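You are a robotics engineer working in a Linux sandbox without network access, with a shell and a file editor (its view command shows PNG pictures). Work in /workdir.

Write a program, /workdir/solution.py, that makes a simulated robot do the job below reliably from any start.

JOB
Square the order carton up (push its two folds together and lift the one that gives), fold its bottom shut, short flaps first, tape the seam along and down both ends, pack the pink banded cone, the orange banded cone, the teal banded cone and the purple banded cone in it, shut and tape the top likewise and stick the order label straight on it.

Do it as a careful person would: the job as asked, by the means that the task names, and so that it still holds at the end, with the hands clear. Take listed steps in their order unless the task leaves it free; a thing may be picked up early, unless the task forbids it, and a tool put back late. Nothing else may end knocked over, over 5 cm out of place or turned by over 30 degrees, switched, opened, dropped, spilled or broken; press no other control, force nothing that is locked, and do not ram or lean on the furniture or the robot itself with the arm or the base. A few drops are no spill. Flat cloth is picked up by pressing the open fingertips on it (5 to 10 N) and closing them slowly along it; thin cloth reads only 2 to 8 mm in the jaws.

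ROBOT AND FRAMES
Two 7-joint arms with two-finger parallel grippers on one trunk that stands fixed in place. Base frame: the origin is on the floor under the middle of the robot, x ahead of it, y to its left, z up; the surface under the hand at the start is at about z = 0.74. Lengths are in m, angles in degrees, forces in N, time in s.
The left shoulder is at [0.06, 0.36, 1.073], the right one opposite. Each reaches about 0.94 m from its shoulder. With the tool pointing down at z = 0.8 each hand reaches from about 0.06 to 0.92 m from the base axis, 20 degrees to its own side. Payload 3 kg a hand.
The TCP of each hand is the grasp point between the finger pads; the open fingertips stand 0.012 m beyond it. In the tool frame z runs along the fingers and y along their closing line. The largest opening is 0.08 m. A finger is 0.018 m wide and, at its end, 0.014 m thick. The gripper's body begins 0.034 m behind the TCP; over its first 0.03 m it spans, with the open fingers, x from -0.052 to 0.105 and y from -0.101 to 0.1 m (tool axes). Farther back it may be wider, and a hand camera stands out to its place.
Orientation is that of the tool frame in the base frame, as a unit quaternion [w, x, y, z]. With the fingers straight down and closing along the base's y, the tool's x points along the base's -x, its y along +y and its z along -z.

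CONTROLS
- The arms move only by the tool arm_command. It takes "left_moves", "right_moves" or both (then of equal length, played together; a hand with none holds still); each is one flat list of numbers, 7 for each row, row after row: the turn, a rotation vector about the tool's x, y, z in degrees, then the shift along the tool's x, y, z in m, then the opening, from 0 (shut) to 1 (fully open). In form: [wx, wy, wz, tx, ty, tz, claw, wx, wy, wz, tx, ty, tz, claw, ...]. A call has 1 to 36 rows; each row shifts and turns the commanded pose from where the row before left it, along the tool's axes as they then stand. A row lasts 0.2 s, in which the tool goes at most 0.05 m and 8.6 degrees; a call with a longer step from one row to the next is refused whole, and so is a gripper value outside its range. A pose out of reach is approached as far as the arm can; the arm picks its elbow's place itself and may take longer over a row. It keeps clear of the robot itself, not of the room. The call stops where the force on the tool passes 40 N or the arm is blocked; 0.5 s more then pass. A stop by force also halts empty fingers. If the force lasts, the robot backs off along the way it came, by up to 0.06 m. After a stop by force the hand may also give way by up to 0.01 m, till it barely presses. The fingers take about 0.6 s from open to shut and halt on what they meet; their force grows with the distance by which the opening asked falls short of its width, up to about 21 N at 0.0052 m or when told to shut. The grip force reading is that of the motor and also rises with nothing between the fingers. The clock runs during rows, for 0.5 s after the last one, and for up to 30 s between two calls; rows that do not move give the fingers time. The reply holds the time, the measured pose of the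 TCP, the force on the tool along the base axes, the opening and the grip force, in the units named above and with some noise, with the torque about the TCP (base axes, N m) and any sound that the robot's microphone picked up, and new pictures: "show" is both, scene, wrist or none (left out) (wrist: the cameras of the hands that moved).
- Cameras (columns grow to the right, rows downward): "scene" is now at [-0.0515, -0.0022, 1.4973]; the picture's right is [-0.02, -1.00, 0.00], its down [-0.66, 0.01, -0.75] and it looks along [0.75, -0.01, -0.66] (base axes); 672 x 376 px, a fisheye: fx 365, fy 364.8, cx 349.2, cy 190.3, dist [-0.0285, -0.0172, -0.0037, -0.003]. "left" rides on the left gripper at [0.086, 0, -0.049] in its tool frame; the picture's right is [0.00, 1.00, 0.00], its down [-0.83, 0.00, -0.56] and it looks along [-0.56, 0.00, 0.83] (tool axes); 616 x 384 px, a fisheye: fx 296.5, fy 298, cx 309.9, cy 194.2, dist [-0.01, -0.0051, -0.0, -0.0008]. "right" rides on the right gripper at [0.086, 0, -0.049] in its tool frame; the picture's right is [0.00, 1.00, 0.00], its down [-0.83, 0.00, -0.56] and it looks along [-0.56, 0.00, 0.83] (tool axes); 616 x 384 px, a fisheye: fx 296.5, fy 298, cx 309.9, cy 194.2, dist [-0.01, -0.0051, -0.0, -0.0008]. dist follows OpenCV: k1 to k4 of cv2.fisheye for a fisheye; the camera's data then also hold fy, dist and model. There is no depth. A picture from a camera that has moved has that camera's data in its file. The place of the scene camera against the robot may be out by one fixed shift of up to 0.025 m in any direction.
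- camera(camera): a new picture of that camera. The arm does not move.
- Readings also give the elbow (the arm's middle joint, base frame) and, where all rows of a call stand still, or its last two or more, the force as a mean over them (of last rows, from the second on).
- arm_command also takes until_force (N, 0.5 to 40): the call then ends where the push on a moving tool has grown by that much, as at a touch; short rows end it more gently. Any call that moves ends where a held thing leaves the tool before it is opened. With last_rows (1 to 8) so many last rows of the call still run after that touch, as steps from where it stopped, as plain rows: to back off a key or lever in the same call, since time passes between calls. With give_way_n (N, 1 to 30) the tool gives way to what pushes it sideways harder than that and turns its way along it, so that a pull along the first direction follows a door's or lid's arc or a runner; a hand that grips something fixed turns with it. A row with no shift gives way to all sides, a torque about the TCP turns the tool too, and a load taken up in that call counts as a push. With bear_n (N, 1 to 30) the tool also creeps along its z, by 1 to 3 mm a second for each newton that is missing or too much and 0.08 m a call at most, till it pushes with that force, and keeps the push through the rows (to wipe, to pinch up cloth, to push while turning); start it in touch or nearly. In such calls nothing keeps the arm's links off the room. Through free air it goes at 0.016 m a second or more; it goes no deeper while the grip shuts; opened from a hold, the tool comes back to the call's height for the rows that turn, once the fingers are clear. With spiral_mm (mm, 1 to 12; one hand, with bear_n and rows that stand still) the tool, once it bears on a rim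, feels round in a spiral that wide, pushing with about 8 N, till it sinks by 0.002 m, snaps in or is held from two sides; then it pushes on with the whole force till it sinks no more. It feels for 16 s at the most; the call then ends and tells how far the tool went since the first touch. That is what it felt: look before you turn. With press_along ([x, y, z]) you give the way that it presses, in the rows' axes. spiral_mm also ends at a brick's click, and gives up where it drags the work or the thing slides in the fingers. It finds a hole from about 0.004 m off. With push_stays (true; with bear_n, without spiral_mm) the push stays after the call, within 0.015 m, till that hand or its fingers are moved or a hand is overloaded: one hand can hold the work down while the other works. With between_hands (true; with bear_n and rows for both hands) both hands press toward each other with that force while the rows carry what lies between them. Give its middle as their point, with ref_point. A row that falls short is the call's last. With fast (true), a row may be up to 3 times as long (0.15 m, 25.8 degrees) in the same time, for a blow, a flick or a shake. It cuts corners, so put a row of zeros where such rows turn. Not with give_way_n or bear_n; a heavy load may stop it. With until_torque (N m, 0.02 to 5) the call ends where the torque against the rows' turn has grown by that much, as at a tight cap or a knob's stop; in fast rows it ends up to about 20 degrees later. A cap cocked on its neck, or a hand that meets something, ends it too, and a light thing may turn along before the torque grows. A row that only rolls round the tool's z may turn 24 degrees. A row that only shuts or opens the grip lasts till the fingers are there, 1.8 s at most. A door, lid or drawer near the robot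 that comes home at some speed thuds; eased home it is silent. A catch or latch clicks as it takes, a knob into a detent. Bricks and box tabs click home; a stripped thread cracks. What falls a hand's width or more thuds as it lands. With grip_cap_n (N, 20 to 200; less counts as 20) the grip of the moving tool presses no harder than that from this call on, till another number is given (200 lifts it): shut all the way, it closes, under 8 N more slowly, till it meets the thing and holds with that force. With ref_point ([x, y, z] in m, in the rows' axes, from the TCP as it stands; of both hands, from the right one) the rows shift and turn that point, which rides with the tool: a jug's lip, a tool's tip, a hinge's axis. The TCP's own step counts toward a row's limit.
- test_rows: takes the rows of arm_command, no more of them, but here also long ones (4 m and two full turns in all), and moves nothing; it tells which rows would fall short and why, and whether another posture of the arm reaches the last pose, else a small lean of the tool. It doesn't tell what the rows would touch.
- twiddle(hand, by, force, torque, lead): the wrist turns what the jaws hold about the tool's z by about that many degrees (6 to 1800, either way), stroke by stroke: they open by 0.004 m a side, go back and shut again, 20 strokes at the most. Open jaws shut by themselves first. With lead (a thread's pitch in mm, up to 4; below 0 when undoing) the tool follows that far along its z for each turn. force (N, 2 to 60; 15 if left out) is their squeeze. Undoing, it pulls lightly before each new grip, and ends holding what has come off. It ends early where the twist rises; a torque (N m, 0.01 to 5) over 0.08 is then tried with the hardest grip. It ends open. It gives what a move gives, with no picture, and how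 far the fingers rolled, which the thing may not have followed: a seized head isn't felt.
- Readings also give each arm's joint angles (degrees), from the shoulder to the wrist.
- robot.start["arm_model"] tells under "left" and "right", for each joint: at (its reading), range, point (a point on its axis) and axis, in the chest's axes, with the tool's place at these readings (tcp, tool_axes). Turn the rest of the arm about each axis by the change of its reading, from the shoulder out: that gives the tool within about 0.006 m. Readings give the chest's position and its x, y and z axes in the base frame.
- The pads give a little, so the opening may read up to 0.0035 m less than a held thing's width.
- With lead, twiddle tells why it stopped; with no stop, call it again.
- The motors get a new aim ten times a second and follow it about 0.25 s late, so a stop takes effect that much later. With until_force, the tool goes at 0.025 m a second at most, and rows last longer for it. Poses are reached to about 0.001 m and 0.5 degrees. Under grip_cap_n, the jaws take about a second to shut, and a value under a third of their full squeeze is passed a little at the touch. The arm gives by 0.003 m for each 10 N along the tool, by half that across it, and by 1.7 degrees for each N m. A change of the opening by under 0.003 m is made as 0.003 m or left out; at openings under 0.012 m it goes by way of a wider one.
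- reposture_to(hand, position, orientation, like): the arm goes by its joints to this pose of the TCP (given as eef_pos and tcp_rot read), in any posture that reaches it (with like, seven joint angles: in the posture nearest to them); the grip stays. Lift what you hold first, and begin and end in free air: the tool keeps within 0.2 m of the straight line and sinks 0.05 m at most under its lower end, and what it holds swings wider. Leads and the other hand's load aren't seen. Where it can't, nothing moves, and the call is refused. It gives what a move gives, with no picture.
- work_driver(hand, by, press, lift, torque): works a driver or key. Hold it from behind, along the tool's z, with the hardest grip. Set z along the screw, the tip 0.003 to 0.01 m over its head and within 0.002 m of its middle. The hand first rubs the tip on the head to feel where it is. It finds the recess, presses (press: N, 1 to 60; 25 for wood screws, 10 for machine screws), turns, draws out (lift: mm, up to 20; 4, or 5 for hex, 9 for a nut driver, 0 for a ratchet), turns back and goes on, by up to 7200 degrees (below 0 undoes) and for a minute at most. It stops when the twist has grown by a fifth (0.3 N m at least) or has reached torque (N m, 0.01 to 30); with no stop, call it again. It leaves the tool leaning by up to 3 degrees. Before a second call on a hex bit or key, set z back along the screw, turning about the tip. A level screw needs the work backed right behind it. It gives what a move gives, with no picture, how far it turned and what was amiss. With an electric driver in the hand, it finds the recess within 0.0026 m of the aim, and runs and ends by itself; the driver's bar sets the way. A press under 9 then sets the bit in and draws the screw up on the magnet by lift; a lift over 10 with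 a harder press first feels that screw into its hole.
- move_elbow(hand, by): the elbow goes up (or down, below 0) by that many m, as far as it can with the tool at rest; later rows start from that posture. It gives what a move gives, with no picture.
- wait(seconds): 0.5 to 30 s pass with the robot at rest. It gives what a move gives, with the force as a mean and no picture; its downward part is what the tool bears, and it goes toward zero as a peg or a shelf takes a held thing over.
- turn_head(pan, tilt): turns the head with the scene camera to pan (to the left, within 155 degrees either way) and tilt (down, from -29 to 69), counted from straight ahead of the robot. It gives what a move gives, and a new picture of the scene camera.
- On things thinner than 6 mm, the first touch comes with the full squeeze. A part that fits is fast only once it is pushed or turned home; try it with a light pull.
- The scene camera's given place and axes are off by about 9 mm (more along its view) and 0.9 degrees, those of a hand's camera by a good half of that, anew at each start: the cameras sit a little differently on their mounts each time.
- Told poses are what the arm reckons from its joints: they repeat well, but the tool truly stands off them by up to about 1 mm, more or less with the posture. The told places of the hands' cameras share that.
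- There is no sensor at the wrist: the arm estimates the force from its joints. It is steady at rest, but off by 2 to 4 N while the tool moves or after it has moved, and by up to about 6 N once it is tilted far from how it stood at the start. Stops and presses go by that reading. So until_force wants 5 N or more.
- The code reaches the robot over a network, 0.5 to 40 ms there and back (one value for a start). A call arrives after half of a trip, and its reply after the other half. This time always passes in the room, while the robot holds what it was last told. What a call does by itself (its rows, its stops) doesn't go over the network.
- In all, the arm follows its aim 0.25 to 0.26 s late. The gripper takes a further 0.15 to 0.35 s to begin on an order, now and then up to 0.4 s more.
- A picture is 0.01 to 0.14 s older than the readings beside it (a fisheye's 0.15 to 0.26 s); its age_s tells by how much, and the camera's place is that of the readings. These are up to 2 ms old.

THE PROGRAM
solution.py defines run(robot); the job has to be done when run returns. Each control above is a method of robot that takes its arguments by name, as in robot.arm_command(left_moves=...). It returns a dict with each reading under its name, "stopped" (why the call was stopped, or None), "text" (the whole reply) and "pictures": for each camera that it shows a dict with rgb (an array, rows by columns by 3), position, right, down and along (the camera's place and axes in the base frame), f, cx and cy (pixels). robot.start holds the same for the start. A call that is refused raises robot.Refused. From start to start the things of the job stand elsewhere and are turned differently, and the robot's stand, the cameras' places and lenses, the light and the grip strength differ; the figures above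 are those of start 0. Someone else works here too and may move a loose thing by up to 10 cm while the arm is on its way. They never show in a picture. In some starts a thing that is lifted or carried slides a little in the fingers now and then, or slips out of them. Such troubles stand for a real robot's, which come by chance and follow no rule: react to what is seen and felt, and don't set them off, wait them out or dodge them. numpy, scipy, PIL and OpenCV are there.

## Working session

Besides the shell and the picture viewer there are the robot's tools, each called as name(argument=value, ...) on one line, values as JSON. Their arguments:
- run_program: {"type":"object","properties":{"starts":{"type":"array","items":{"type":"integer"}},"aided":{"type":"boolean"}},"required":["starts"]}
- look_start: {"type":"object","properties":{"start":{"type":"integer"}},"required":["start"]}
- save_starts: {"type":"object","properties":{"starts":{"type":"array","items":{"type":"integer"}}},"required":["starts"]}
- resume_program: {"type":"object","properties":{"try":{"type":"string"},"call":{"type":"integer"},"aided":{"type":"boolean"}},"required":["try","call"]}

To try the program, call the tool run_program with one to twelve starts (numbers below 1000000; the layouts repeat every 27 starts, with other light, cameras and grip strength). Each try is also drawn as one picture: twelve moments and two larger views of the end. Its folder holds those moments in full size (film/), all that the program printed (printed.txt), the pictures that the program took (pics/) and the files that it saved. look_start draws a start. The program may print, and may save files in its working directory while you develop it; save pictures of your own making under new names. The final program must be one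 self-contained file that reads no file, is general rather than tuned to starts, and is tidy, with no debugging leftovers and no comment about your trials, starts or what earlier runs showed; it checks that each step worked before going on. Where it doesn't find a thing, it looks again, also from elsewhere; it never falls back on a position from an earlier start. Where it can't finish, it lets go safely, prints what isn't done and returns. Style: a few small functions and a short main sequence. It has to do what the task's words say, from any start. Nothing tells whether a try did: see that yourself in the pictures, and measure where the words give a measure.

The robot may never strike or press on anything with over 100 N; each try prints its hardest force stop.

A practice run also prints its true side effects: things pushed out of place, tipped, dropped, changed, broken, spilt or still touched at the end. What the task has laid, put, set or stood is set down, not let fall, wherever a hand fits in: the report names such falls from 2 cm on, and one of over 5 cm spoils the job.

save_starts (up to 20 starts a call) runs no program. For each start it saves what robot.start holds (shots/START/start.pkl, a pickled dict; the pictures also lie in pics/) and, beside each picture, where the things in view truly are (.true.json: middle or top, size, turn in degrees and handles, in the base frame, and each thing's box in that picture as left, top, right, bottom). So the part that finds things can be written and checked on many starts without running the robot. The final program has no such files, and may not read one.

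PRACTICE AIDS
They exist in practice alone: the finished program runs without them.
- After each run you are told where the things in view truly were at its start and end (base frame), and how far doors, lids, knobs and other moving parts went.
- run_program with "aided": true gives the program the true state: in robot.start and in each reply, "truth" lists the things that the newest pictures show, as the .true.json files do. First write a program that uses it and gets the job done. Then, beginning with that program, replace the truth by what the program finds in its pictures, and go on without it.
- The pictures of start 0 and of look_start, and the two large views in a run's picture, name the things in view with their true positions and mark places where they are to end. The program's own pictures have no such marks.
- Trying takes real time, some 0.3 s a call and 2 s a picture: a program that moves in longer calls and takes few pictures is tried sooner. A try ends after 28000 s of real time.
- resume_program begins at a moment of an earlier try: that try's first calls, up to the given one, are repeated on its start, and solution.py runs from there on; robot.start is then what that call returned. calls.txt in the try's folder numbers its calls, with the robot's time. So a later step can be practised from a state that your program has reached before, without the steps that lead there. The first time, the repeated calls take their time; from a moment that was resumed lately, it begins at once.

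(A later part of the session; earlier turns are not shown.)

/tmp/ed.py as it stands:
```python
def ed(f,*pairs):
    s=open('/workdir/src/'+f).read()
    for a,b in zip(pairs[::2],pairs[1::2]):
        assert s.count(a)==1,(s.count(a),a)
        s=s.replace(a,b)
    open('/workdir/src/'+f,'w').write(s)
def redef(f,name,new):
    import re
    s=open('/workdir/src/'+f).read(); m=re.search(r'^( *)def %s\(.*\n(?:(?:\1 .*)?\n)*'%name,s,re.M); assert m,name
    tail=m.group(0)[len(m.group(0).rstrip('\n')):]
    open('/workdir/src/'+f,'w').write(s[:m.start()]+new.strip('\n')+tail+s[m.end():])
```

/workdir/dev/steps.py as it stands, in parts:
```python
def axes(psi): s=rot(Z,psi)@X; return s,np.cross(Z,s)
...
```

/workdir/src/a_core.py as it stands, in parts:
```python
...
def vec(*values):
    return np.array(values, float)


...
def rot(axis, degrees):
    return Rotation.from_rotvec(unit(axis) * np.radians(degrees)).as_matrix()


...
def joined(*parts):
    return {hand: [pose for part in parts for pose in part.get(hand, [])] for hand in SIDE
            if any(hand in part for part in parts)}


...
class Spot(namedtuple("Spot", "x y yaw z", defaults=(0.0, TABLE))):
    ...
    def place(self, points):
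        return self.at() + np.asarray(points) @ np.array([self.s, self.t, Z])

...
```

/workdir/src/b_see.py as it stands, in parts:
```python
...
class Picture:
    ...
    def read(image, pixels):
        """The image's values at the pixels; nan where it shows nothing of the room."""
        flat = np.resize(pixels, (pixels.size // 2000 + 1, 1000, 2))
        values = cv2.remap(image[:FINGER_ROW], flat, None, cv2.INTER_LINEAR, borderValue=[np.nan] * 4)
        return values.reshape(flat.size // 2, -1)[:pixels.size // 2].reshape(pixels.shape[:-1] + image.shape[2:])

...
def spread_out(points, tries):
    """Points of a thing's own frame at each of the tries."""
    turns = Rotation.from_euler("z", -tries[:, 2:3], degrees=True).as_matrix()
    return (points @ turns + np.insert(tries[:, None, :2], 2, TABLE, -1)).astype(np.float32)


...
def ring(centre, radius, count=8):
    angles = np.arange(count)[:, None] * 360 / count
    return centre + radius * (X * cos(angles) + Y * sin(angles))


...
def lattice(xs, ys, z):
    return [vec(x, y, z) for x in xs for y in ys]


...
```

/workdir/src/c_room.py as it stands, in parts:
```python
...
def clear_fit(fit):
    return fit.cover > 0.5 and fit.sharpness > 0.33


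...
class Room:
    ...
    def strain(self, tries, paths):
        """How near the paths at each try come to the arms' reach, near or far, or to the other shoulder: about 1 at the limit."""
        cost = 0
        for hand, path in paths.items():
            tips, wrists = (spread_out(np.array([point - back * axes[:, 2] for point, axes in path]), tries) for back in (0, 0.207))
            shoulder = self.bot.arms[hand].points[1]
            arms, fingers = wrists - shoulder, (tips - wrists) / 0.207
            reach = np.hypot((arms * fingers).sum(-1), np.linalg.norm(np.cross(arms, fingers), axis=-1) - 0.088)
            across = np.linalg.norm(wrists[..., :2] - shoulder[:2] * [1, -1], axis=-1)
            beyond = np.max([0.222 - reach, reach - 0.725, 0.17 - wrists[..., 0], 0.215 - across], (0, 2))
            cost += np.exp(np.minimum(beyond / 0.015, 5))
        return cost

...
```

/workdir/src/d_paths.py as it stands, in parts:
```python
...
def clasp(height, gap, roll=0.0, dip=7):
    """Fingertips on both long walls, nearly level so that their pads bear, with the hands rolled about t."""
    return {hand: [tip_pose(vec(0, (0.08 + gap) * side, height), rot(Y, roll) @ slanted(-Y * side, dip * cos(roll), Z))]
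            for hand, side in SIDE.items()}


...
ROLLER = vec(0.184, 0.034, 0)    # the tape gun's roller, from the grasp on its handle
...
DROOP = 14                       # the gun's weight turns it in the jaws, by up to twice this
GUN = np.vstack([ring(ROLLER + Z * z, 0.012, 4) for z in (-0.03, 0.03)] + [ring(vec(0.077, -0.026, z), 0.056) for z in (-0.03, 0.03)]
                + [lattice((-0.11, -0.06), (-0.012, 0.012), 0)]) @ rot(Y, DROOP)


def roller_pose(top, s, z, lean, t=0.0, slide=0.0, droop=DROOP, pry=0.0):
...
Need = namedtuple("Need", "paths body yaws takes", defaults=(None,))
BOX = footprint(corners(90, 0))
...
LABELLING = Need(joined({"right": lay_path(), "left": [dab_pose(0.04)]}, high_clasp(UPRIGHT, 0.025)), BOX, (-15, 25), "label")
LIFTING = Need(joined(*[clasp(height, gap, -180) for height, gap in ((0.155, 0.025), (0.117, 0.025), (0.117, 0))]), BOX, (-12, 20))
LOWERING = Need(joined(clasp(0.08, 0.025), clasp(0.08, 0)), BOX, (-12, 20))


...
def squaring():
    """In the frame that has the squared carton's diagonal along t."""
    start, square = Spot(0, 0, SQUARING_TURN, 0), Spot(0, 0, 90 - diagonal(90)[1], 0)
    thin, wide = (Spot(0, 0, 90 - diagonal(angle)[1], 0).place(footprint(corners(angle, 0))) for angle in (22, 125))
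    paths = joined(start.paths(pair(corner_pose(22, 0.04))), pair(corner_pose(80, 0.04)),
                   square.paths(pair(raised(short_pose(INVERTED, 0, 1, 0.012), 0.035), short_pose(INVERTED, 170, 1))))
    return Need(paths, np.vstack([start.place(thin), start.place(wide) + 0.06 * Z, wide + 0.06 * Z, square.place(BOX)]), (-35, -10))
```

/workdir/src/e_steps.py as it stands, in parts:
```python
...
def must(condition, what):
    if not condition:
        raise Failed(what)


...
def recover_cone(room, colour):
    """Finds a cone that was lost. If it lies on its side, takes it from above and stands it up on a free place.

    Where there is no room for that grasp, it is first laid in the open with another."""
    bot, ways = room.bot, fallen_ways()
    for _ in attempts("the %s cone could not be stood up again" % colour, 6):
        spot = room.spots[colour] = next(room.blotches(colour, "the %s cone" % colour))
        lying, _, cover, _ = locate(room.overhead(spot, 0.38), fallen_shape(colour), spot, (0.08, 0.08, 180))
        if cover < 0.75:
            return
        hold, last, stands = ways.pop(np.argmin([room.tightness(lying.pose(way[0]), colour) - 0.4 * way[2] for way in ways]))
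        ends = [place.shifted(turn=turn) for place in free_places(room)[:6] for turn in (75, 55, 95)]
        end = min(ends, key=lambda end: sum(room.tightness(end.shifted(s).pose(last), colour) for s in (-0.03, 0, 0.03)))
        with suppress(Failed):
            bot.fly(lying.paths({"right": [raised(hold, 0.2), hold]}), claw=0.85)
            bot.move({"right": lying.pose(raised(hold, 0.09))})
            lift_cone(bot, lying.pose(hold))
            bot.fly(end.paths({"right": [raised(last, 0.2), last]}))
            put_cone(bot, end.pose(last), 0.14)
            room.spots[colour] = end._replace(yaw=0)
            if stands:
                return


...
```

```bash
cd /workdir && sed -n 1,175p src/b_see.py
```

```text
# ---------------------------------------------------------------- pictures

HUES = {"pink": (14, 11, 0.3), "orange": (-34, 11, 0.5), "teal": (182, 35, 0.15), "purple": (48, 24, 0.14),
        "red": (-7, 11, 0.4), "tape": (-60, 12, 0.55), "card": (-62, 9, 0.3), "wood": (-46, 9, 0.15)}
WOOD = vec(4.88, 4.67, 4.44)     # log of the table's colour in neutral light
FINGER_ROW = 292                 # the fingers hide what is below this row of a hand's picture


def blur(image, width):
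    return cv2.GaussianBlur(np.asarray(image, np.float32), (0, 0), width)


def level_grid(z, step, xs=(0.25, 1.0), ys=(-0.75, 0.7)):
    x, y = np.meshgrid(np.arange(*xs, step), np.arange(*ys, step), indexing="ij")
    return np.stack([x, y, np.full_like(x, z)], -1)


class Picture:
    """A fisheye picture; mount is the camera's true turn and shift from its told place, white its colour cast."""

    def __init__(self, data, mount, white):
        self.data, self.layers = data, {}
        self.colour = (np.log(np.asarray(data["rgb"], np.float32) + 4) - white).astype(np.float32)
        axes = np.array([data["right"], data["down"], data["along"]], float).T
        self.eye = np.array(data["position"]) + axes @ mount[3:]
        self.axes = axes @ Rotation.from_rotvec(mount[:3]).as_matrix()

    def pixels(self, points):
        seen = ((np.asarray(points) - self.eye) @ self.axes).astype(np.float32)
        radius = np.hypot(seen[..., :1], seen[..., 1:2]) + 1e-9
        angle = np.minimum(np.arctan2(radius, seen[..., 2:]), 1.5)
        stretch = np.polyval(np.float32([*self.data["dist"][::-1], 1]), angle * angle)
        focal, centre = np.float32([[self.data["f"], self.data["fy"]], [self.data["cx"], self.data["cy"]]])
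        return centre + focal * seen[..., :2] * (angle * stretch / radius)

    @staticmethod
    def read(image, pixels):
        """The image's values at the pixels; nan where it shows nothing of the room."""
        flat = np.resize(pixels, (pixels.size // 2000 + 1, 1000, 2))
        values = cv2.remap(image[:FINGER_ROW], flat, None, cv2.INTER_LINEAR, borderValue=[np.nan] * 4)
        return values.reshape(flat.size // 2, -1)[:pixels.size // 2].reshape(pixels.shape[:-1] + image.shape[2:])

    def sample(self, points, name=None):
        return self.read(self.colour if name is None else self.mask(name), self.pixels(points))

    def mask(self, name):
        if name not in self.layers:
            red, green, blue = cv2.split(blur(self.colour, 0.8))
            depth, hue = cv2.cartToPolar(red - green, blue - green, angleInDegrees=True)
            if name in HUES:
                middle, width, least = HUES[name]
                mask = (np.abs((hue - middle + 180) % 360 - 180) < width) & (depth > least)
            else:
                mask = (depth < 0.2) & (green > WOOD[1] + 0.25 if name == "white" else green < WOOD[1] + 0.25)
            self.layers[name] = blur(mask, 0.8)
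        return self.layers[name]

    def contrast(self, lines, width):
        """How strong an edge lies along each line (points on the last axis but one), from 0 to 1."""
        if width not in self.layers:
            image = np.dstack([self.colour, 0.4 * self.mask("card")])
            self.layers[width] = [slope * width for slope in np.gradient(blur(image, width), axis=(1, 0))]
        pixels = self.pixels(lines)
        along, middles = np.diff(pixels, axis=-2), (pixels[..., 1:, :] + pixels[..., :-1, :]) / 2
        along /= np.linalg.norm(along, axis=-1, keepdims=True) + 1e-6
        rightward, downward = (self.read(slope, middles) for slope in self.layers[width])
        strength = np.linalg.norm((rightward * along[..., 1:] - downward * along[..., :1]).mean(-2), axis=-1)
        return strength / (strength + 0.1)


def grain(picture, grid, width):
    """The table's grain on the grid, how it changes with the camera's mount, and where it is seen."""
    rays, grey = grid - picture.eye, np.nan_to_num(picture.sample(grid).mean(-1))
    wood = (-rays[..., 2] > 0.6 * np.linalg.norm(rays, axis=-1)) & (np.abs(grey - WOOD.mean()) < 0.55)
    wood &= blur(np.nan_to_num(picture.sample(grid, "wood")), 1) > 0.5
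    wood = ndimage.binary_erosion(wood, iterations=3)
    fine = [blur(grey * wood, w) / (blur(wood, w) + 1e-6) for w in (width, 3 * width)]
    slope = np.stack(np.gradient(fine[0] - fine[1], grid[1, 0, 0] - grid[0, 0, 0]), -1)
    pull = np.dstack([slope, -(slope * rays[..., :2]).sum(-1) / rays[..., 2]])
    change = -np.dstack([np.cross(rays, pull) @ picture.axes, pull @ picture.axes])
    return fine[0] - fine[1], change, wood & (blur(wood, 1.5 * width) > 0.9)


def calibrate(bot, shots):
    """Finds the hand cameras' colour casts and true mounts from the table in the shots (hand, camera's data)."""
    hands, prior = list(SIDE), np.tile([1 / 0.008] * 3 + [1 / 0.005] * 3, 2) ** 2
    for hand in hands:
        table = level_grid(TABLE, 0.01, (0.45, 0.8), (-0.7, 0.5))
        colours = [Picture(data, np.zeros(6), 0).sample(table) for owner, data in shots if owner == hand]
        bot.white[hand] = np.nanmedian(colours, (0, 1, 2)) - WOOD
    for step, width in [(0.006, 1.5)] * 4 + [(0.004, 1.0)] * 5 + [(0.003, 0.8)] * 5:
        grid = level_grid(TABLE, step)
        maps = [(hands.index(hand), *grain(Picture(data, bot.mount[hand], bot.white[hand]), grid, width))
                for hand, data in shots]
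        mounts = np.concatenate([bot.mount[hand] for hand in hands])
        normal, side = np.diag(prior), -prior * mounts
        for (a, fine_a, change_a, seen_a), (b, fine_b, change_b, seen_b) in combinations(maps, 2):
            both = seen_a & seen_b
            error, jacobian = (fine_a - fine_b)[both], np.zeros((both.sum(), 12))
            jacobian[:, 6 * a:6 * a + 6] += change_a[both]
            jacobian[:, 6 * b:6 * b + 6] -= change_b[both]
            weight = 0.02 / (0.012 ** 2 + error ** 2)
            normal, side = normal + jacobian.T * weight @ jacobian, side - jacobian.T @ (weight * error)
        bot.mount.update(zip(hands, (mounts + 1.6 * np.linalg.solve(normal, side)).reshape(2, 6)))


# ---------------------------------------------------------------- shapes

FLAP, LEAFLET_SLOPE = 0.075, 0.51
UPRIGHT, INVERTED = 0.123, 0.197               # height of the upper flaps' hinges, either way up
Shape = namedtuple("Shape", "patches lines")   # points of each colour, and edges, in a thing's own frame
Fit = namedtuple("Fit", "spot angle cover sharpness")


def anneal(score, low, high, count):
    """The best (x, y, yaw, angle) between low and high by score(tries, size), where size shrinks from 1."""
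    random = np.random.default_rng(1)
    tries = random.uniform(low, high, (count, 4))
    for size in 0.72 ** np.arange(13):
        best = tries[np.argsort(-score(tries, size))[:int(4 + 50 * size)]]
        steps = random.normal(size=(420, 4)) * [0.012, 0.012, 8, 12] * size
        tries = np.vstack([best, np.clip(np.resize(best, steps.shape) + steps, low, high)])
        tries[-80:, 3] = random.uniform(low[3], high[3], 80)
    return best[0]


def spread_out(points, tries):
    """Points of a thing's own frame at each of the tries."""
    turns = Rotation.from_euler("z", -tries[:, 2:3], degrees=True).as_matrix()
    return (points @ turns + np.insert(tries[:, None, :2], 2, TABLE, -1)).astype(np.float32)


def match(pictures, shapes, tries, width):
    """Score, colour cover and edge sharpness of tries of a shape that is given at the angles 0, 90 and 180."""
    along, across = cos(tries[:, 3]), sin(tries[:, 3])
    weights = np.column_stack([1 + along - across, 2 * across, 1 - along - across]) / 2

    def placed(parts):
        points = (weights @ np.reshape(parts, (3, -1))).reshape(len(tries), -1, 3)
        return spread_out(points, tries).reshape((len(tries),) + np.shape(parts)[1:])

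    def tally(values, even):
        seen = (~np.isnan(values)).sum((0, 2))
        return np.nansum(values - even, (0, 2)) / values.shape[2], np.nansum(values, (0, 2)) / np.maximum(seen, 1)

    patches = {name: placed([shape.patches[name] for shape in shapes]) for name in shapes[0].patches}
    score, cover = np.mean([tally(np.array([picture.sample(points, name) for picture in pictures]), 0.25)
                            for name, points in patches.items()], 0)
    if not width:
        return score, cover, 0 * cover
    lines = placed([shape.lines for shape in shapes])
    edge, sharpness = tally(np.array([picture.contrast(lines, width) for picture in pictures]), 0.2)
    return score * min(1, width ** 2 / 4) + 2 * edge, cover, sharpness


def locate(pictures, shape, guess, spread, angles=(0, 0)):
    """Where shape(angle) best fits the pictures, within spread (x, y, yaw) of the guess."""
    shapes, guess = [shape(angle) for angle in (0, 90, 180)], vec(*guess[:3])

    def search(reach, coarse):
        def score(tries, size):
            size *= coarse
            by_colour = size == 1 and all(spread[:2])
            return match(pictures, shapes, tries, 0 if by_colour else 4 if size > 0.3 else 2 if size > 0.1 else 1)[0]

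        low, high = vec(*guess - reach, angles[0]), vec(*guess + reach, angles[1])
        return anneal(score, low, high, int(np.clip(np.prod((high - low) / [0.02, 0.02, 20, 30] + 1), 1500, 9000)))

    found = np.array([search(spread, 1), search(np.minimum(spread, (0.015, 0.015, 5)), 0.2)])
    _, cover, sharpness, *best = max(np.column_stack([*match(pictures, shapes, found, 1), found]).tolist())
    return Fit(Spot(*best[:3]), best[3], cover, sharpness)
```

```bash
cd /workdir && python3 - <<'E'
exec(open('/tmp/ed.py').read())
ed('c_room.py','    return fit.cover > 0.5 and fit.sharpness > 0.33\n','    return fit.sharpness > 0.33 and fit.cover > (0.35 if fit.sharpness > 0.6 else 0.5)\n')
ed('c_room.py','''            tips, wrists = (spread_out(np.array([point - back * axes[:, 2] for point, axes in path]), tries) for back in (0, 0.207))
''','''            tips, wrists = (spread_out(np.array([point - back * axes[:, 2] for point, axes in path]), tries)
                            for back in (0, 0.207))
''')
ed('d_paths.py','''GUN = np.vstack([ring(ROLLER + Z * z, 0.012, 4) for z in (-0.03, 0.03)] + [ring(vec(0.077, -0.026, z), 0.056) for z in (-0.03, 0.03)]
                + [lattice((-0.11, -0.06), (-0.012, 0.012), 0)]) @ rot(Y, DROOP)
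''','''GUN = np.vstack([ring(ROLLER + Z * z, 0.012, 4) for z in (-0.03, 0.03)]
                + [ring(vec(0.077, -0.026, z), 0.056) for z in (-0.03, 0.03)]
                + [lattice((-0.11, -0.06), (-0.012, 0.012), 0)]) @ rot(Y, DROOP)
''','''LIFTING = Need(joined(*[clasp(height, gap, -180) for height, gap in ((0.155, 0.025), (0.117, 0.025), (0.117, 0))]), BOX, (-12, 20))
''','''LIFTING = Need(joined(*[clasp(height, gap, -180) for height, gap in ((0.155, 0.025), (0.117, 0.025), (0.117, 0))]),
               BOX, (-12, 20))
''','''    return Need(paths, np.vstack([start.place(thin), start.place(wide) + 0.06 * Z, wide + 0.06 * Z, square.place(BOX)]), (-35, -10))
''','''    body = np.vstack([start.place(thin), start.place(wide) + 0.06 * Z, wide + 0.06 * Z, square.place(BOX)])
    return Need(paths, body, (-35, -10))
''')
ed('e_steps.py','''        end = min(ends, key=lambda end: sum(''','''        must(ends, "there is no free place for the %s cone" % colour)
        end = min(ends, key=lambda end: sum(''')
E
awk 'length>130 {print FILENAME": "FNR": "length}' src/[a-z]_*.py; cat src/a_core.py
```

```text
"""Squares up the order carton, tapes its bottom, packs four cones, tapes its top and labels it."""
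import re
from collections import namedtuple
from contextlib import suppress
from functools import reduce
from itertools import combinations, product

import cv2
import numpy as np
from scipy import ndimage
from scipy.spatial.transform import Rotation

X, Y, Z = np.eye(3)
SIDE = {"left": 1, "right": -1}
TABLE = 0.74
CRUISE = 1.13                    # a hand at this height clears everything on the table
TIP = 0.012                      # the fingertips stand this far beyond the TCP
LENS = np.array([0.086, 0, -0.049])
LENS_AXES = np.array([[0, -0.8268, -0.5625], [1, 0, 0], [0, -0.5625, 0.8268]])


class Failed(Exception):
    """A step could not be done."""


# ---------------------------------------------------------------- geometry

def vec(*values):
    return np.array(values, float)


def unit(v):
    return np.asarray(v, float) / np.linalg.norm(v)


def sin(degrees):
    return np.sin(np.radians(degrees))


def cos(degrees):
    return np.cos(np.radians(degrees))


def rot(axis, degrees):
    return Rotation.from_rotvec(unit(axis) * np.radians(degrees)).as_matrix()


def frame(z, x):
    """The tool's axes with the fingers along z and the camera's side toward x."""
    z = unit(z)
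    x = unit(x - z * np.dot(x, z))
    return np.column_stack([x, np.cross(z, x), z])


def tip_pose(point, axes):
    return point - TIP * axes[:, 2], axes


def raised(pose, by):
    return pose[0] + Z * by, pose[1]


def pair(*poses):
    """A path of the left hand about a thing's middle, with the right hand opposite."""
    half = rot(Z, 180)
    return {"left": list(poses), "right": [(half @ point, half @ axes) for point, axes in poses]}


def above(paths, by):
    """The first pose of each path, raised."""
    return {hand: [raised(path[0], by)] for hand, path in paths.items()}


def joined(*parts):
    return {hand: [pose for part in parts for pose in part.get(hand, [])] for hand in SIDE
            if any(hand in part for part in parts)}


def view_pose(eye, target, down):
    """The tool's pose that has its camera at eye, looking at target."""
    along = unit(target - eye)
    down = unit(down - along * np.dot(down, along))
    axes = np.column_stack([np.cross(down, along), down, along]) @ LENS_AXES.T
    return eye - axes @ LENS, frame(axes[:, 2], axes[:, 0])


class Spot(namedtuple("Spot", "x y yaw z", defaults=(0.0, TABLE))):
    """A level frame: s is its forward axis and t the one to its left."""

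    @property
    def s(self):
        return vec(cos(self.yaw), sin(self.yaw), 0)

    @property
    def t(self):
        return vec(-sin(self.yaw), cos(self.yaw), 0)

    def at(self, s=0.0, t=0.0, z=0.0):
        return vec(self.x, self.y, self.z + z) + self.s * s + self.t * t

    def place(self, points):
        return self.at() + np.asarray(points) @ np.array([self.s, self.t, Z])

    def local(self, points):
        return (np.asarray(points) - self.at()) @ np.array([self.s, self.t, Z]).T

    def pose(self, pose):
        return self.place(pose[0]), rot(Z, self.yaw) @ pose[1]

    def paths(self, paths):
        return {hand: [self.pose(pose) for pose in path] for hand, path in paths.items()}

    def shifted(self, s=0.0, t=0.0, turn=0.0, z=0.0):
        return Spot(*self.at(s, t)[:2], self.yaw + turn, self.z + z)

    def toward(self, other, part):
        return Spot(*(vec(*self) * (1 - part) + vec(*other) * part))

    def near(self, other, distance, degrees):
        return np.hypot(self.x - other.x, self.y - other.y) < distance and abs(self.yaw - other.yaw) < degrees


def between(start, end, count):
    return [start.toward(end, part) for part in np.linspace(0, 1, count + 1)[1:]]


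# ---------------------------------------------------------------- the robot

class Arm:
    """The kinematics of one arm, to choose a posture that lasts through a whole path."""

    def __init__(self, start, hand):
        model, chest = start["arm_model"][hand], np.array(start["chest position"])
        self.home, self.limits = np.array(model["at"]), np.array(model["range"]) + [4, -4]
        self.points, self.axes = np.array(model["point"]) + chest, np.array([unit(a) for a in model["axis"]])
        self.tool = np.array(model["tcp"]) + chest, np.array(model["tool_axes"]).T

    def forward(self, joints):
        turn, shift, points, axes = np.eye(3), np.zeros(3), [], []
        steps = Rotation.from_rotvec(self.axes * np.radians(joints - self.home)[:, None]).as_matrix()
        for axis, point, step in zip(self.axes, self.points, steps):
            points.append(turn @ point + shift)
            axes.append(turn @ axis)
            turn, shift = turn @ step, shift + turn @ (point - step @ point)
        return turn @ self.tool[0] + shift, turn @ self.tool[1], np.array(points), np.array(axes)

    def inverse(self, pose, joints):
        for _ in range(30):
            tcp, tool, points, axes = self.forward(joints)
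            error = np.r_[pose[0] - tcp, 0.3 * Rotation.from_matrix(pose[1] @ tool.T).as_rotvec()]
            jacobian = np.vstack([np.cross(axes, tcp - points).T, 0.3 * axes.T])
            inverse = jacobian.T @ np.linalg.inv(jacobian @ jacobian.T + 1e-4 * np.eye(6))
            elbow_up = vec(0, 0, -0.3 * np.radians(joints[2]), 0, 0, 0, 0)
            step = np.degrees(inverse @ error + (np.eye(7) - inverse @ jacobian) @ elbow_up)
            joints = np.clip(joints + step * min(1, 25 / (np.abs(step).max() + 1e-9)), *self.limits.T)
            if np.abs(step).max() < 0.2:
                break
        return joints, np.linalg.norm(error)

    def posture(self, path):
        """The joint angles at the path's first pose from which the rest is the easiest."""
        choices = []
        for seed in ((10, 15, 0, 115, roll, 60, spin) for roll in (-90, 0, 90) for spin in (-150, -45, 60)):
            joints = first = self.inverse(path[0], vec(*seed))[0]
            cost = 0
            for pose in path:
                joints, error = self.inverse(pose, joints)
                margin = min((joints - self.limits[:, 0]).min(), (self.limits[:, 1] - joints).min())
                cost += 100 * error + (abs(joints[2]) + abs(joints[4])) / 300 + max(0, 16 - margin) / 30
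            choices.append((cost, list(first)))
        return min(choices)[1]


class Bot:
    """The robot, moved by poses (position, axes) in the base frame."""

    def __init__(self, robot):
        self.robot, self.reply, self.heard = robot, robot.start, ""
        self.arms = {hand: Arm(robot.start, hand) for hand in SIDE}
        self.aim = {hand: self.pose(hand) for hand in SIDE}
        self.claw = {hand: min(1.0, self.opening(hand) / 0.08) for hand in SIDE}
        self.mount = {hand: np.zeros(6) for hand in SIDE}
        self.white = {hand: np.zeros(3) for hand in SIDE}
        self.pinning = None      # the hand that has to stay where it is, holding the work

    def pose(self, hand):
        w, *xyz = self.reply[hand + "_tcp_rot"]
        return vec(*self.reply[hand + "_eef_pos"]), Rotation.from_quat([*xyz, w]).as_matrix()

    def force(self, hand):
        return vec(*self.reply[hand + "_force"])

    def opening(self, hand):
        return self.reply[hand + "_opening"]

    def lag(self, hand):
        """How far the hand stands off its commanded place."""
        return self.pose(hand)[0] - self.aim[hand][0]

    def call(self, control, **arguments):
        self.reply = getattr(self.robot, control)(**arguments)
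        self.heard += "".join(line for line in self.reply["text"].splitlines() if line.startswith("heard"))
        return not self.reply["stopped"]

    def rows(self, paths, step, turn):
        """Straight paths cut into rows of equal number: for each hand a list of (row, pose after it)."""
        now, rows = dict(self.aim), {hand: [] for hand in paths}
        for goals in zip(*paths.values()):
            legs = {hand: (goal[0] - now[hand][0], Rotation.from_matrix(now[hand][1].T @ goal[1]).as_rotvec())
                    for hand, goal in zip(paths, goals)}
            count = int(max(max(np.linalg.norm(shift) / step, np.degrees(np.linalg.norm(spin)) / turn)
                            for shift, spin in legs.values()) * 0.999) + 1
            for hand, (shift, spin) in legs.items():
                for _ in range(count):
                    position, axes = now[hand]
                    now[hand] = position + shift / count, axes @ Rotation.from_rotvec(spin / count).as_matrix()
                    rows[hand].append(([*np.degrees(spin / count), *(axes.T @ shift / count), self.claw[hand]], now[hand]))
        return rows

    def move(self, paths, step=0.045, turn=8, claw=None, again=True, **options):
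        """Plays a pose or a list of poses for each hand named; False if that was stopped."""
        paths = {hand: path if isinstance(path, list) else [path] for hand, path in paths.items()}
        if claw is not None:
            self.claw.update(dict.fromkeys(paths, claw))
        rows = self.rows(paths, step, turn)
        moves = {hand + "_moves": [float(v) for row, _ in rows[hand][:36] for v in row] for hand in rows}
        free = self.call("arm_command", **moves, **options)
        short = dict(re.findall(r"(left|right) hand out of reach.*?row (\d+)", self.reply["text"]))
        played = min(map(int, short.values()), default=36)    # a row that falls short ends the call for both hands
        self.aim.update({hand: rows[hand][:played][-1][1] if free and hand not in short else self.pose(hand) for hand in rows})
        rest = {hand: [pose for _, pose in rows[hand][36:]] for hand in rows}
        if free and any(rest.values()):
            return self.move(rest, step, turn, **options)
        if free and short and again:
            return self.move({hand: path[-1] for hand, path in paths.items()}, step, turn, again=False, **options)
        return free

    def shift(self, shifts, **options):
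        return self.move({hand: (self.aim[hand][0] + by, self.aim[hand][1]) for hand, by in shifts.items()}, **options)

    def grip(self, hand, claw):
        self.shift({hand: 0 * Z}, claw=claw)
        return self.opening(hand)

    def clear(self, busy=SIDE):
        """Takes the hands up and out to their own sides, above everything on the table; an idle one goes farther out."""
        self.move({hand: [raised(pose, max(0, CRUISE - pose[0][2])), (self.perch(hand, 0.27 if hand in busy else 0.45), pose[1])]
                   for hand, pose in self.aim.items() if hand != self.pinning})

    @staticmethod
    def perch(hand, aside):
        return vec(0.5, aside * SIDE[hand], 1.18)

    def fly(self, paths, claw=None):
        """Goes by way of the perch to the first pose of each path, in a posture that suits the whole path."""
        paths = {hand: path if isinstance(path, list) else [path] for hand, path in paths.items()}
        self.clear(paths)
        for hand, path in paths.items():
            pose = self.perch(hand, 0.27 if len(paths) > 1 else np.clip(path[0][0][1] * SIDE[hand], 0.1, 0.4)), path[0][1]
            x, y, z, w = Rotation.from_matrix(pose[1]).as_quat().tolist()
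            try:
                free = self.call("reposture_to", hand=hand, position=pose[0].tolist(), orientation=[w, x, y, z],
                                 like=[float(v) for v in self.arms[hand].posture([pose] + path)])
                self.aim[hand] = pose if free else self.pose(hand)
            except self.robot.Refused:
                self.move({hand: pose})
        return self.move({hand: path[0] for hand, path in paths.items()}, claw=claw)

    def press(self, ways, force, stiffness, reach):
        """Moves the hands along their ways till they push with that force; False if nothing resists within reach."""
        def push():
            return np.mean([-self.force(hand) @ way for hand, way in ways.items()])

        free, gone = push(), 0
        while push() - free < force - 1.5:
            step = (force - push() + free) / stiffness
            gone += step
            if gone > reach or not self.shift({hand: way * step for hand, way in ways.items()}, step=0.004):
                return False
        return True

    def picture(self, hand):
        self.call("wait", seconds=0.5)
        data = self.robot.camera(camera=hand)["pictures"][hand]
        return Picture(data, self.mount[hand], self.white[hand])
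```

```bash
cd /workdir && cat src/e_steps.py
```

```text
# ---------------------------------------------------------------- the steps

BENCH = Spot(0.56, 0.06, 10)     # where both arms work best on the carton, if there is room
ASIDE = -0.59                    # the right wrist stays to the left of this while it does


def must(condition, what):
    if not condition:
        raise Failed(what)


def attempts(what, count=3):
    """Tries to be left by a return or break once the step has worked."""
    yield from range(count)
    raise Failed(what)


def pick_cone(room, colour, height, choices, goal):
    """Takes a cone by its yarn, with the choice of the tool's axes that suits best, and lifts it."""
    bot, start = room.bot, room.spots[colour]
    axes = min(choices, key=lambda axes: room.tightness((start.at(z=height), axes), colour))
    bot.fly({"right": [(start.at(z=0.19), axes), (start.at(z=height), axes), (goal.at(z=0.2), axes)]}, claw=0.85)
    spot = room.approach(colour, cone_shape(colour), "right", lambda spot: (spot.at(z=0.14), axes))
    if not spot.near(start, 0.03, 180):
        return pick_cone(room, colour, height, choices, goal)
    lift_cone(bot, (spot.at(z=height), axes))
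    return axes


def lift_cone(bot, pose):
    """Lowers the open jaws to the pose, or onto the flat carton if the cone lies on that, and lifts the cone."""
    if not bot.move({"right": pose}, until_force=7):
        bot.shift({"right": Z * 0.003})
    if not (bot.pose("right")[0][2] < pose[0][2] + 0.015 and 0.025 < bot.grip("right", 0) < 0.045
            and bot.shift({"right": Z * 0.115}) and bot.opening("right") > 0.025):
        bot.grip("right", 0.85)
        raise Failed("the cone could not be taken")


def put_cone(bot, pose, height, back=None):
    """Carries the held cone at that height over its place, lowers it there and lets it settle between the open jaws.

    If something is in the way there, it goes to the pose back instead."""
    over = raised(pose, height)
    up = raised(bot.aim["right"], over[0][2] - bot.aim["right"][0][2])
    bot.move({"right": [up, over]})
    must(bot.opening("right") > 0.025, "the cone was lost on the way")
    free = bot.move({"right": raised(pose, 0.047)})
    for force in (6, 11):
        if free and bot.pose("right")[0][2] > pose[0][2] + 0.012:
            bot.move({"right": raised(pose, -0.001)}, until_force=force)
    if back and np.linalg.norm(bot.pose("right")[0] - pose[0]) > 0.045:
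        return put_cone(bot, back, height)
    held = bot.opening("right") > 0.025
    bot.grip("right", 0.6)
    bot.grip("right", 0.8)
    bot.shift({"right": Z * height})
    must(held, "the cone was lost on the way")


def free_places(room):
    """Bare places on the table's right end, apart from each other."""
    grid, places = level_grid(TABLE, 0.01, (room.spots["edge"].x, 0.85), (-0.88, -0.5)), []
    bare = np.nan_to_num([picture.sample(grid, "wood") for picture in room.pictures]).max(0)
    free = (ndimage.distance_transform_edt(np.pad(blur(bare, 1) > 0.5, 1))[1:-1, 1:-1] > 5) & (grid[..., 1] < ASIDE)
    for point in sorted(grid[free], key=lambda point: np.linalg.norm((point[:2] - (0.52, ASIDE)) * (1, 1.5))):
        others = places + [room.spots[colour] for colour in CONES if colour in room.spots]
        if not any(other.near(Spot(*point[:2]), 0.105, 180) for other in others):
            places.append(Spot(*point[:2]))
    return places


def recover_cone(room, colour):
    """Finds a cone that was lost. If it lies on its side, takes it from above and stands it up on a free place.

    Where there is no room for that grasp, it is first laid in the open with another."""
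    bot, ways = room.bot, fallen_ways()
    for _ in attempts("the %s cone could not be stood up again" % colour, 6):
        spot = room.spots[colour] = next(room.blotches(colour, "the %s cone" % colour))
        lying, _, cover, _ = locate(room.overhead(spot, 0.38), fallen_shape(colour), spot, (0.08, 0.08, 180))
        if cover < 0.75:
            return
        hold, last, stands = ways.pop(np.argmin([room.tightness(lying.pose(way[0]), colour) - 0.4 * way[2] for way in ways]))
        ends = [place.shifted(turn=turn) for place in free_places(room)[:6] for turn in (75, 55, 95)]
        must(ends, "there is no free place for the %s cone" % colour)
        end = min(ends, key=lambda end: sum(room.tightness(end.shifted(s).pose(last), colour) for s in (-0.03, 0, 0.03)))
        with suppress(Failed):
            bot.fly(lying.paths({"right": [raised(hold, 0.2), hold]}), claw=0.85)
            bot.move({"right": lying.pose(raised(hold, 0.09))})
            lift_cone(bot, lying.pose(hold))
            bot.fly(end.paths({"right": [raised(last, 0.2), last]}))
            put_cone(bot, end.pose(last), 0.14)
            room.spots[colour] = end._replace(yaw=0)
            if stands:
                return


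def cone_attempts(room, colour, what):
    """Tries at a step with a cone, which is looked for anew after each one that fails."""
    for attempt in attempts("the %s cone could not be %s" % (colour, what), 5):
        if attempt:
            recover_cone(room, colour)
        yield attempt


def clear_bench(room):
    """Stands the cones aside, out of the way of the work on the carton."""
    choices = [rot(Z, turn) @ frame(-Z, -X) for turn in (0, 30, -30, 60, -60, 90, -90)]
    choices += [rot(Z, turn) @ slanted(X, 62, -X) for turn in (25, 0, 50)] + [slanted(-X, 68, -X)]
    places, colours = free_places(room), [colour for colour in CONES if room.spots[colour].y > ASIDE]
    must(len(places) >= len(colours), "there is no room to stand the cones aside")
    for colour, place in zip(sorted(colours, key=lambda colour: room.spots[colour].x + room.spots[colour].y), places):
        for _ in cone_attempts(room, colour, "stood aside"):
            with suppress(Failed):
                axes = pick_cone(room, colour, 0.075, choices, place)
                put_cone(room.bot, (place.at(z=0.075), axes), 0.12)
                room.spots[colour] = place
                break


def slide_flat(room):
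    """Slides the flat carton, under both hands' fingertips, to where its folds can be reached."""
    bot = room.bot
    for attempt in attempts("the flat carton could not be slid into the open", 6):
        spot = room.look("carton", SEARCH["carton"][0]).spot
        goal, cost = room.plan(OPENING, spot)
        if cost(spot) < cost(goal) + 0.15 + 0.05 * attempt ** 2:
            return
        way = room.route(np.vstack([FLAT, lattice([-0.05], (-0.15, 0.15), -0.05)]), spot, goal)
        bot.fly(joined(spot.paths(drag_paths(0.1)), goal.paths(drag_paths(0))), claw=0)
        if bot.move(spot.paths(drag_paths(0)), step=0.03) and all(bot.press({hand: -Z}, 8, 2500, 0.02) for hand in SIDE):
            pressed = {hand: [(spot.local(bot.aim[hand][0]), path[0][1])] for hand, path in drag_paths(0).items()}
            bot.move(joined(*[place.paths(pressed) for place in way]), step=0.012, turn=3)
            room.spots["carton"] = goal


def open_out(room):
    """Pushes the flat carton's folds together and lifts the right one, easing the push as the carton opens."""
    bot, angle = room.bot, 2
    for attempt in attempts("the carton would not open", 5):
        if angle < 8:
            slide_flat(room)
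        spot = room.spots["carton"]
        ready, touch = spot.paths(fold_paths(angle, 0.01)), spot.paths(fold_paths(angle, 0))
        bot.fly(joined(above(ready, 0.12), ready, spot.paths(fold_paths(85, 0))), claw=1)
        bot.move(above(ready, 0.008), step=0.03)
        if bot.move(ready, step=0.001) and bot.move(touch, step=0.004) and \
                bot.press({"left": -spot.t, "right": spot.t}, np.interp(angle, (4, 15), (28 + 2 * attempt, 12)), 2900, 0.03):
            pressed = (bot.aim["right"][0] - touch["right"][0][0]) @ spot.t
            arc = [spot.paths(fold_paths(a, np.interp(a - angle, (6, 23), (-pressed, -0.007))))
                   for a in angle + (86 - angle) * np.linspace(0, 1, 25) ** 1.5]
            if bot.move(joined(*arc[:9]), step=0.002) and bot.move(joined(*arc[9:]), step=0.005):
                bot.move({"right": spot.paths(fold_paths(55, 0.012))["right"]}, step=0.008)
        bot.shift({hand: (spot.t * side + Z) * 0.02 for hand, side in SIDE.items()}, step=0.006)
        angle = room.look("carton", lying_shape, (2, 60)).angle
        if angle > 19:
            return


def swing_up(room, goal):
    """Takes the opened carton by a bottom flap and stands it at the goal; False if it wasn't held all the way."""
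    bot, spot, angle = room.bot, room.spots["carton"], room.angle
    hand = "right" if spot.yaw < 40 * spot.y else "left"
    path = [spot.pose(pose) for pose in pinch_path(angle, SIDE[hand])]
    swing = [spot.pose(pose) for pose in stand_path(angle, SIDE[hand])]
    hanging = spot.shifted(-0.04 + 0.076 * sin(angle), 0.076 - 0.076 * cos(angle), 90)
    hold = hanging.local(swing[-1][0]) - Z * 0.015, rot(Z, -hanging.yaw) @ swing[-1][1]
    way = room.route(footprint(corners(angle, 0)), hanging, goal)
    bot.fly({hand: path + swing[::3] + [place.pose(hold) for place in way[::3]]}, claw=0.6)
    if not (bot.move({hand: path}, until_force=10) and 0.0015 < bot.grip(hand, 0) < 0.016):
        bot.move({hand: path[::-1]}, claw=0.6)
        return False
    bot.move({hand: swing}, step=0.03)
    if bot.opening(hand) > 0.0015:
        bot.move({hand: [place.pose(raised(hold, 0.025)) for place in way]}, step=0.03, turn=5)
    held = bot.opening(hand) > 0.0015
    if held:
        bot.move({hand: goal.pose(raised(hold, -0.002))}, until_force=6)
    bot.grip(hand, 0.5)
    bot.shift({hand: Z * 0.06})
    return held


def stand_up(room):
    """Stands the opened carton bottom up where it is to be squared."""
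    wish = room.plan(sealing(INVERTED), BENCH)[0]
    place = room.plan(squaring(), Spot(wish.x, wish.y, -25))[0]
    for _ in attempts("the opened carton could not be stood up"):
        goal = place.shifted(turn=SQUARING_TURN + 90 - diagonal(room.angle)[1])
        if not swing_up(room, goal):
            with suppress(Failed):
                room.look("carton", lying_shape, (10, 60), reach=0.2)
                continue
        room.spots["carton"] = goal
        return


def square_up(room):
    """Presses the standing carton's first folds together, past square, till it stays square by itself."""
    bot = room.bot
    for _ in attempts("the carton would not stay square", 5):
        spot, angle = room.look("carton", tube_shape(INVERTED), (20, 120))[:2]
        if angle > 83:
            return
        start = spot.shifted(turn=diagonal(angle)[1] - 90)
        end = room.plan(squaring(), Spot(start.x, start.y, -25))[0]
        ready = pair(raised(corner_pose(angle, 0.04), 0.14), corner_pose(angle, 0.04))
        bot.fly(joined(start.paths(ready), end.paths(pair(corner_pose(125)))), claw=0)
        bot.move(start.paths(ready))
        bot.move(start.paths(pair(corner_pose(angle, 0.005))), step=0.015)
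        bot.move(start.paths(pair(corner_pose(70))), step=0.005)
        bot.move(start.paths(pair(corner_pose(120))), step=0.008)
        bot.move(joined(*[place.paths(pair(corner_pose(120))) for place in between(start, end, 4)]), step=0.02, turn=4)
        bot.move(end.paths(pair(corner_pose(130))), step=0.005)
        bot.press({"left": -end.t, "right": end.t}, 10, 2900, 0.025)
        bot.move(end.paths(pair(corner_pose(80, 0.01), corner_pose(80, 0.04))), step=0.01)
        room.spots["carton"] = end.shifted(turn=90 - diagonal(90)[1])


def take_between(room, hold, way):
    """Clasps the carton by hold(gap) and takes it along the way; False if it could not be clasped."""
    bot, spot = room.bot, room.spots["carton"]
    ready = spot.paths(joined(above(hold(0.04), 0.2), hold(0.022)))
    bot.fly(joined(ready, {hand: path[::3] for hand, path in way.items()}), claw=1)
    clasped = bot.move(ready) and bot.move(spot.paths(hold(-0.009)), step=0.005) and \
        (bot.lag("left") - bot.lag("right")) @ spot.t > 0.008
    if clasped:
        bot.move(way, step=0.02, turn=6)
    return clasped


def unclasp(room):
    apart = unit((room.bot.aim["left"][0] - room.bot.aim["right"][0]) * [1, 1, 0])
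    room.bot.shift({hand: 0.03 * side * apart for hand, side in SIDE.items()}, step=0.006)


def flip(room, goal):
    """Lifts the carton between both hands, turns it over and sets it down at the goal; False if it could not be clasped."""
    spot, height = room.spots["carton"], 0.117
    way = [place.paths(clasp(height + 0.1, -0.009, 15 * n - 180)) for n, place in enumerate([spot] + between(spot, goal, 12))]
    way.append(goal.paths(clasp(INVERTED - height + 0.025, -0.009)))
    clasped = take_between(room, lambda gap: clasp(height, gap, -180), joined(*way))
    if clasped:
        room.bot.move(goal.paths(clasp(INVERTED - height - 0.003, -0.009)), until_force=7)
        room.spots["carton"] = goal
    unclasp(room)
    return clasped


def shove(room, goal, top):
    """Slides the shut carton to the goal between both hands."""
    way = [place.paths(high_clasp(top, -0.008)) for place in room.route(BOX, room.spots["carton"], goal)]
    if take_between(room, lambda gap: high_clasp(top, gap), joined(*way)):
        room.spots["carton"] = goal
    unclasp(room)


def carry(room, goal, top):
    """Takes the open carton by a long flap and sets it down at the goal."""
    bot, spot = room.bot, room.spots["carton"]
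    hold, way = (vec(0, -0.077, top + 0.057), frame(-Z, -X)), room.route(BOX, spot, goal)
    bot.fly({"right": [spot.pose(raised(hold, 0.07)), goal.pose(hold)]}, claw=0.7)
    if bot.move({"right": spot.pose(hold)}, until_force=7) and 0.0015 < bot.grip("right", 0) < 0.007:
        bot.move({"right": [place.pose(raised(hold, 0.02)) for place in [spot] + way]}, step=0.02, turn=4)
        bot.move({"right": goal.pose(hold)}, until_force=6)
        room.spots["carton"] = goal
    bot.grip("right", 0.5)


def bring(room, need, top, shut):
    """Finds the carton and, unless it stands well enough, takes it to the nearest place where the need is met."""
    for attempt in attempts("the carton could not be brought to a good place", 5):
        spot = room.look("carton", shut_shape(top) if shut else flaps_shape(top, Y), (-15, 25)).spot
        goal, cost = room.plan(need, spot)
        if cost(spot) < max(0.35, cost(goal) + 0.15 + 0.05 * attempt ** 2):
            return spot
        (shove if shut else carry)(room, goal, top)
```

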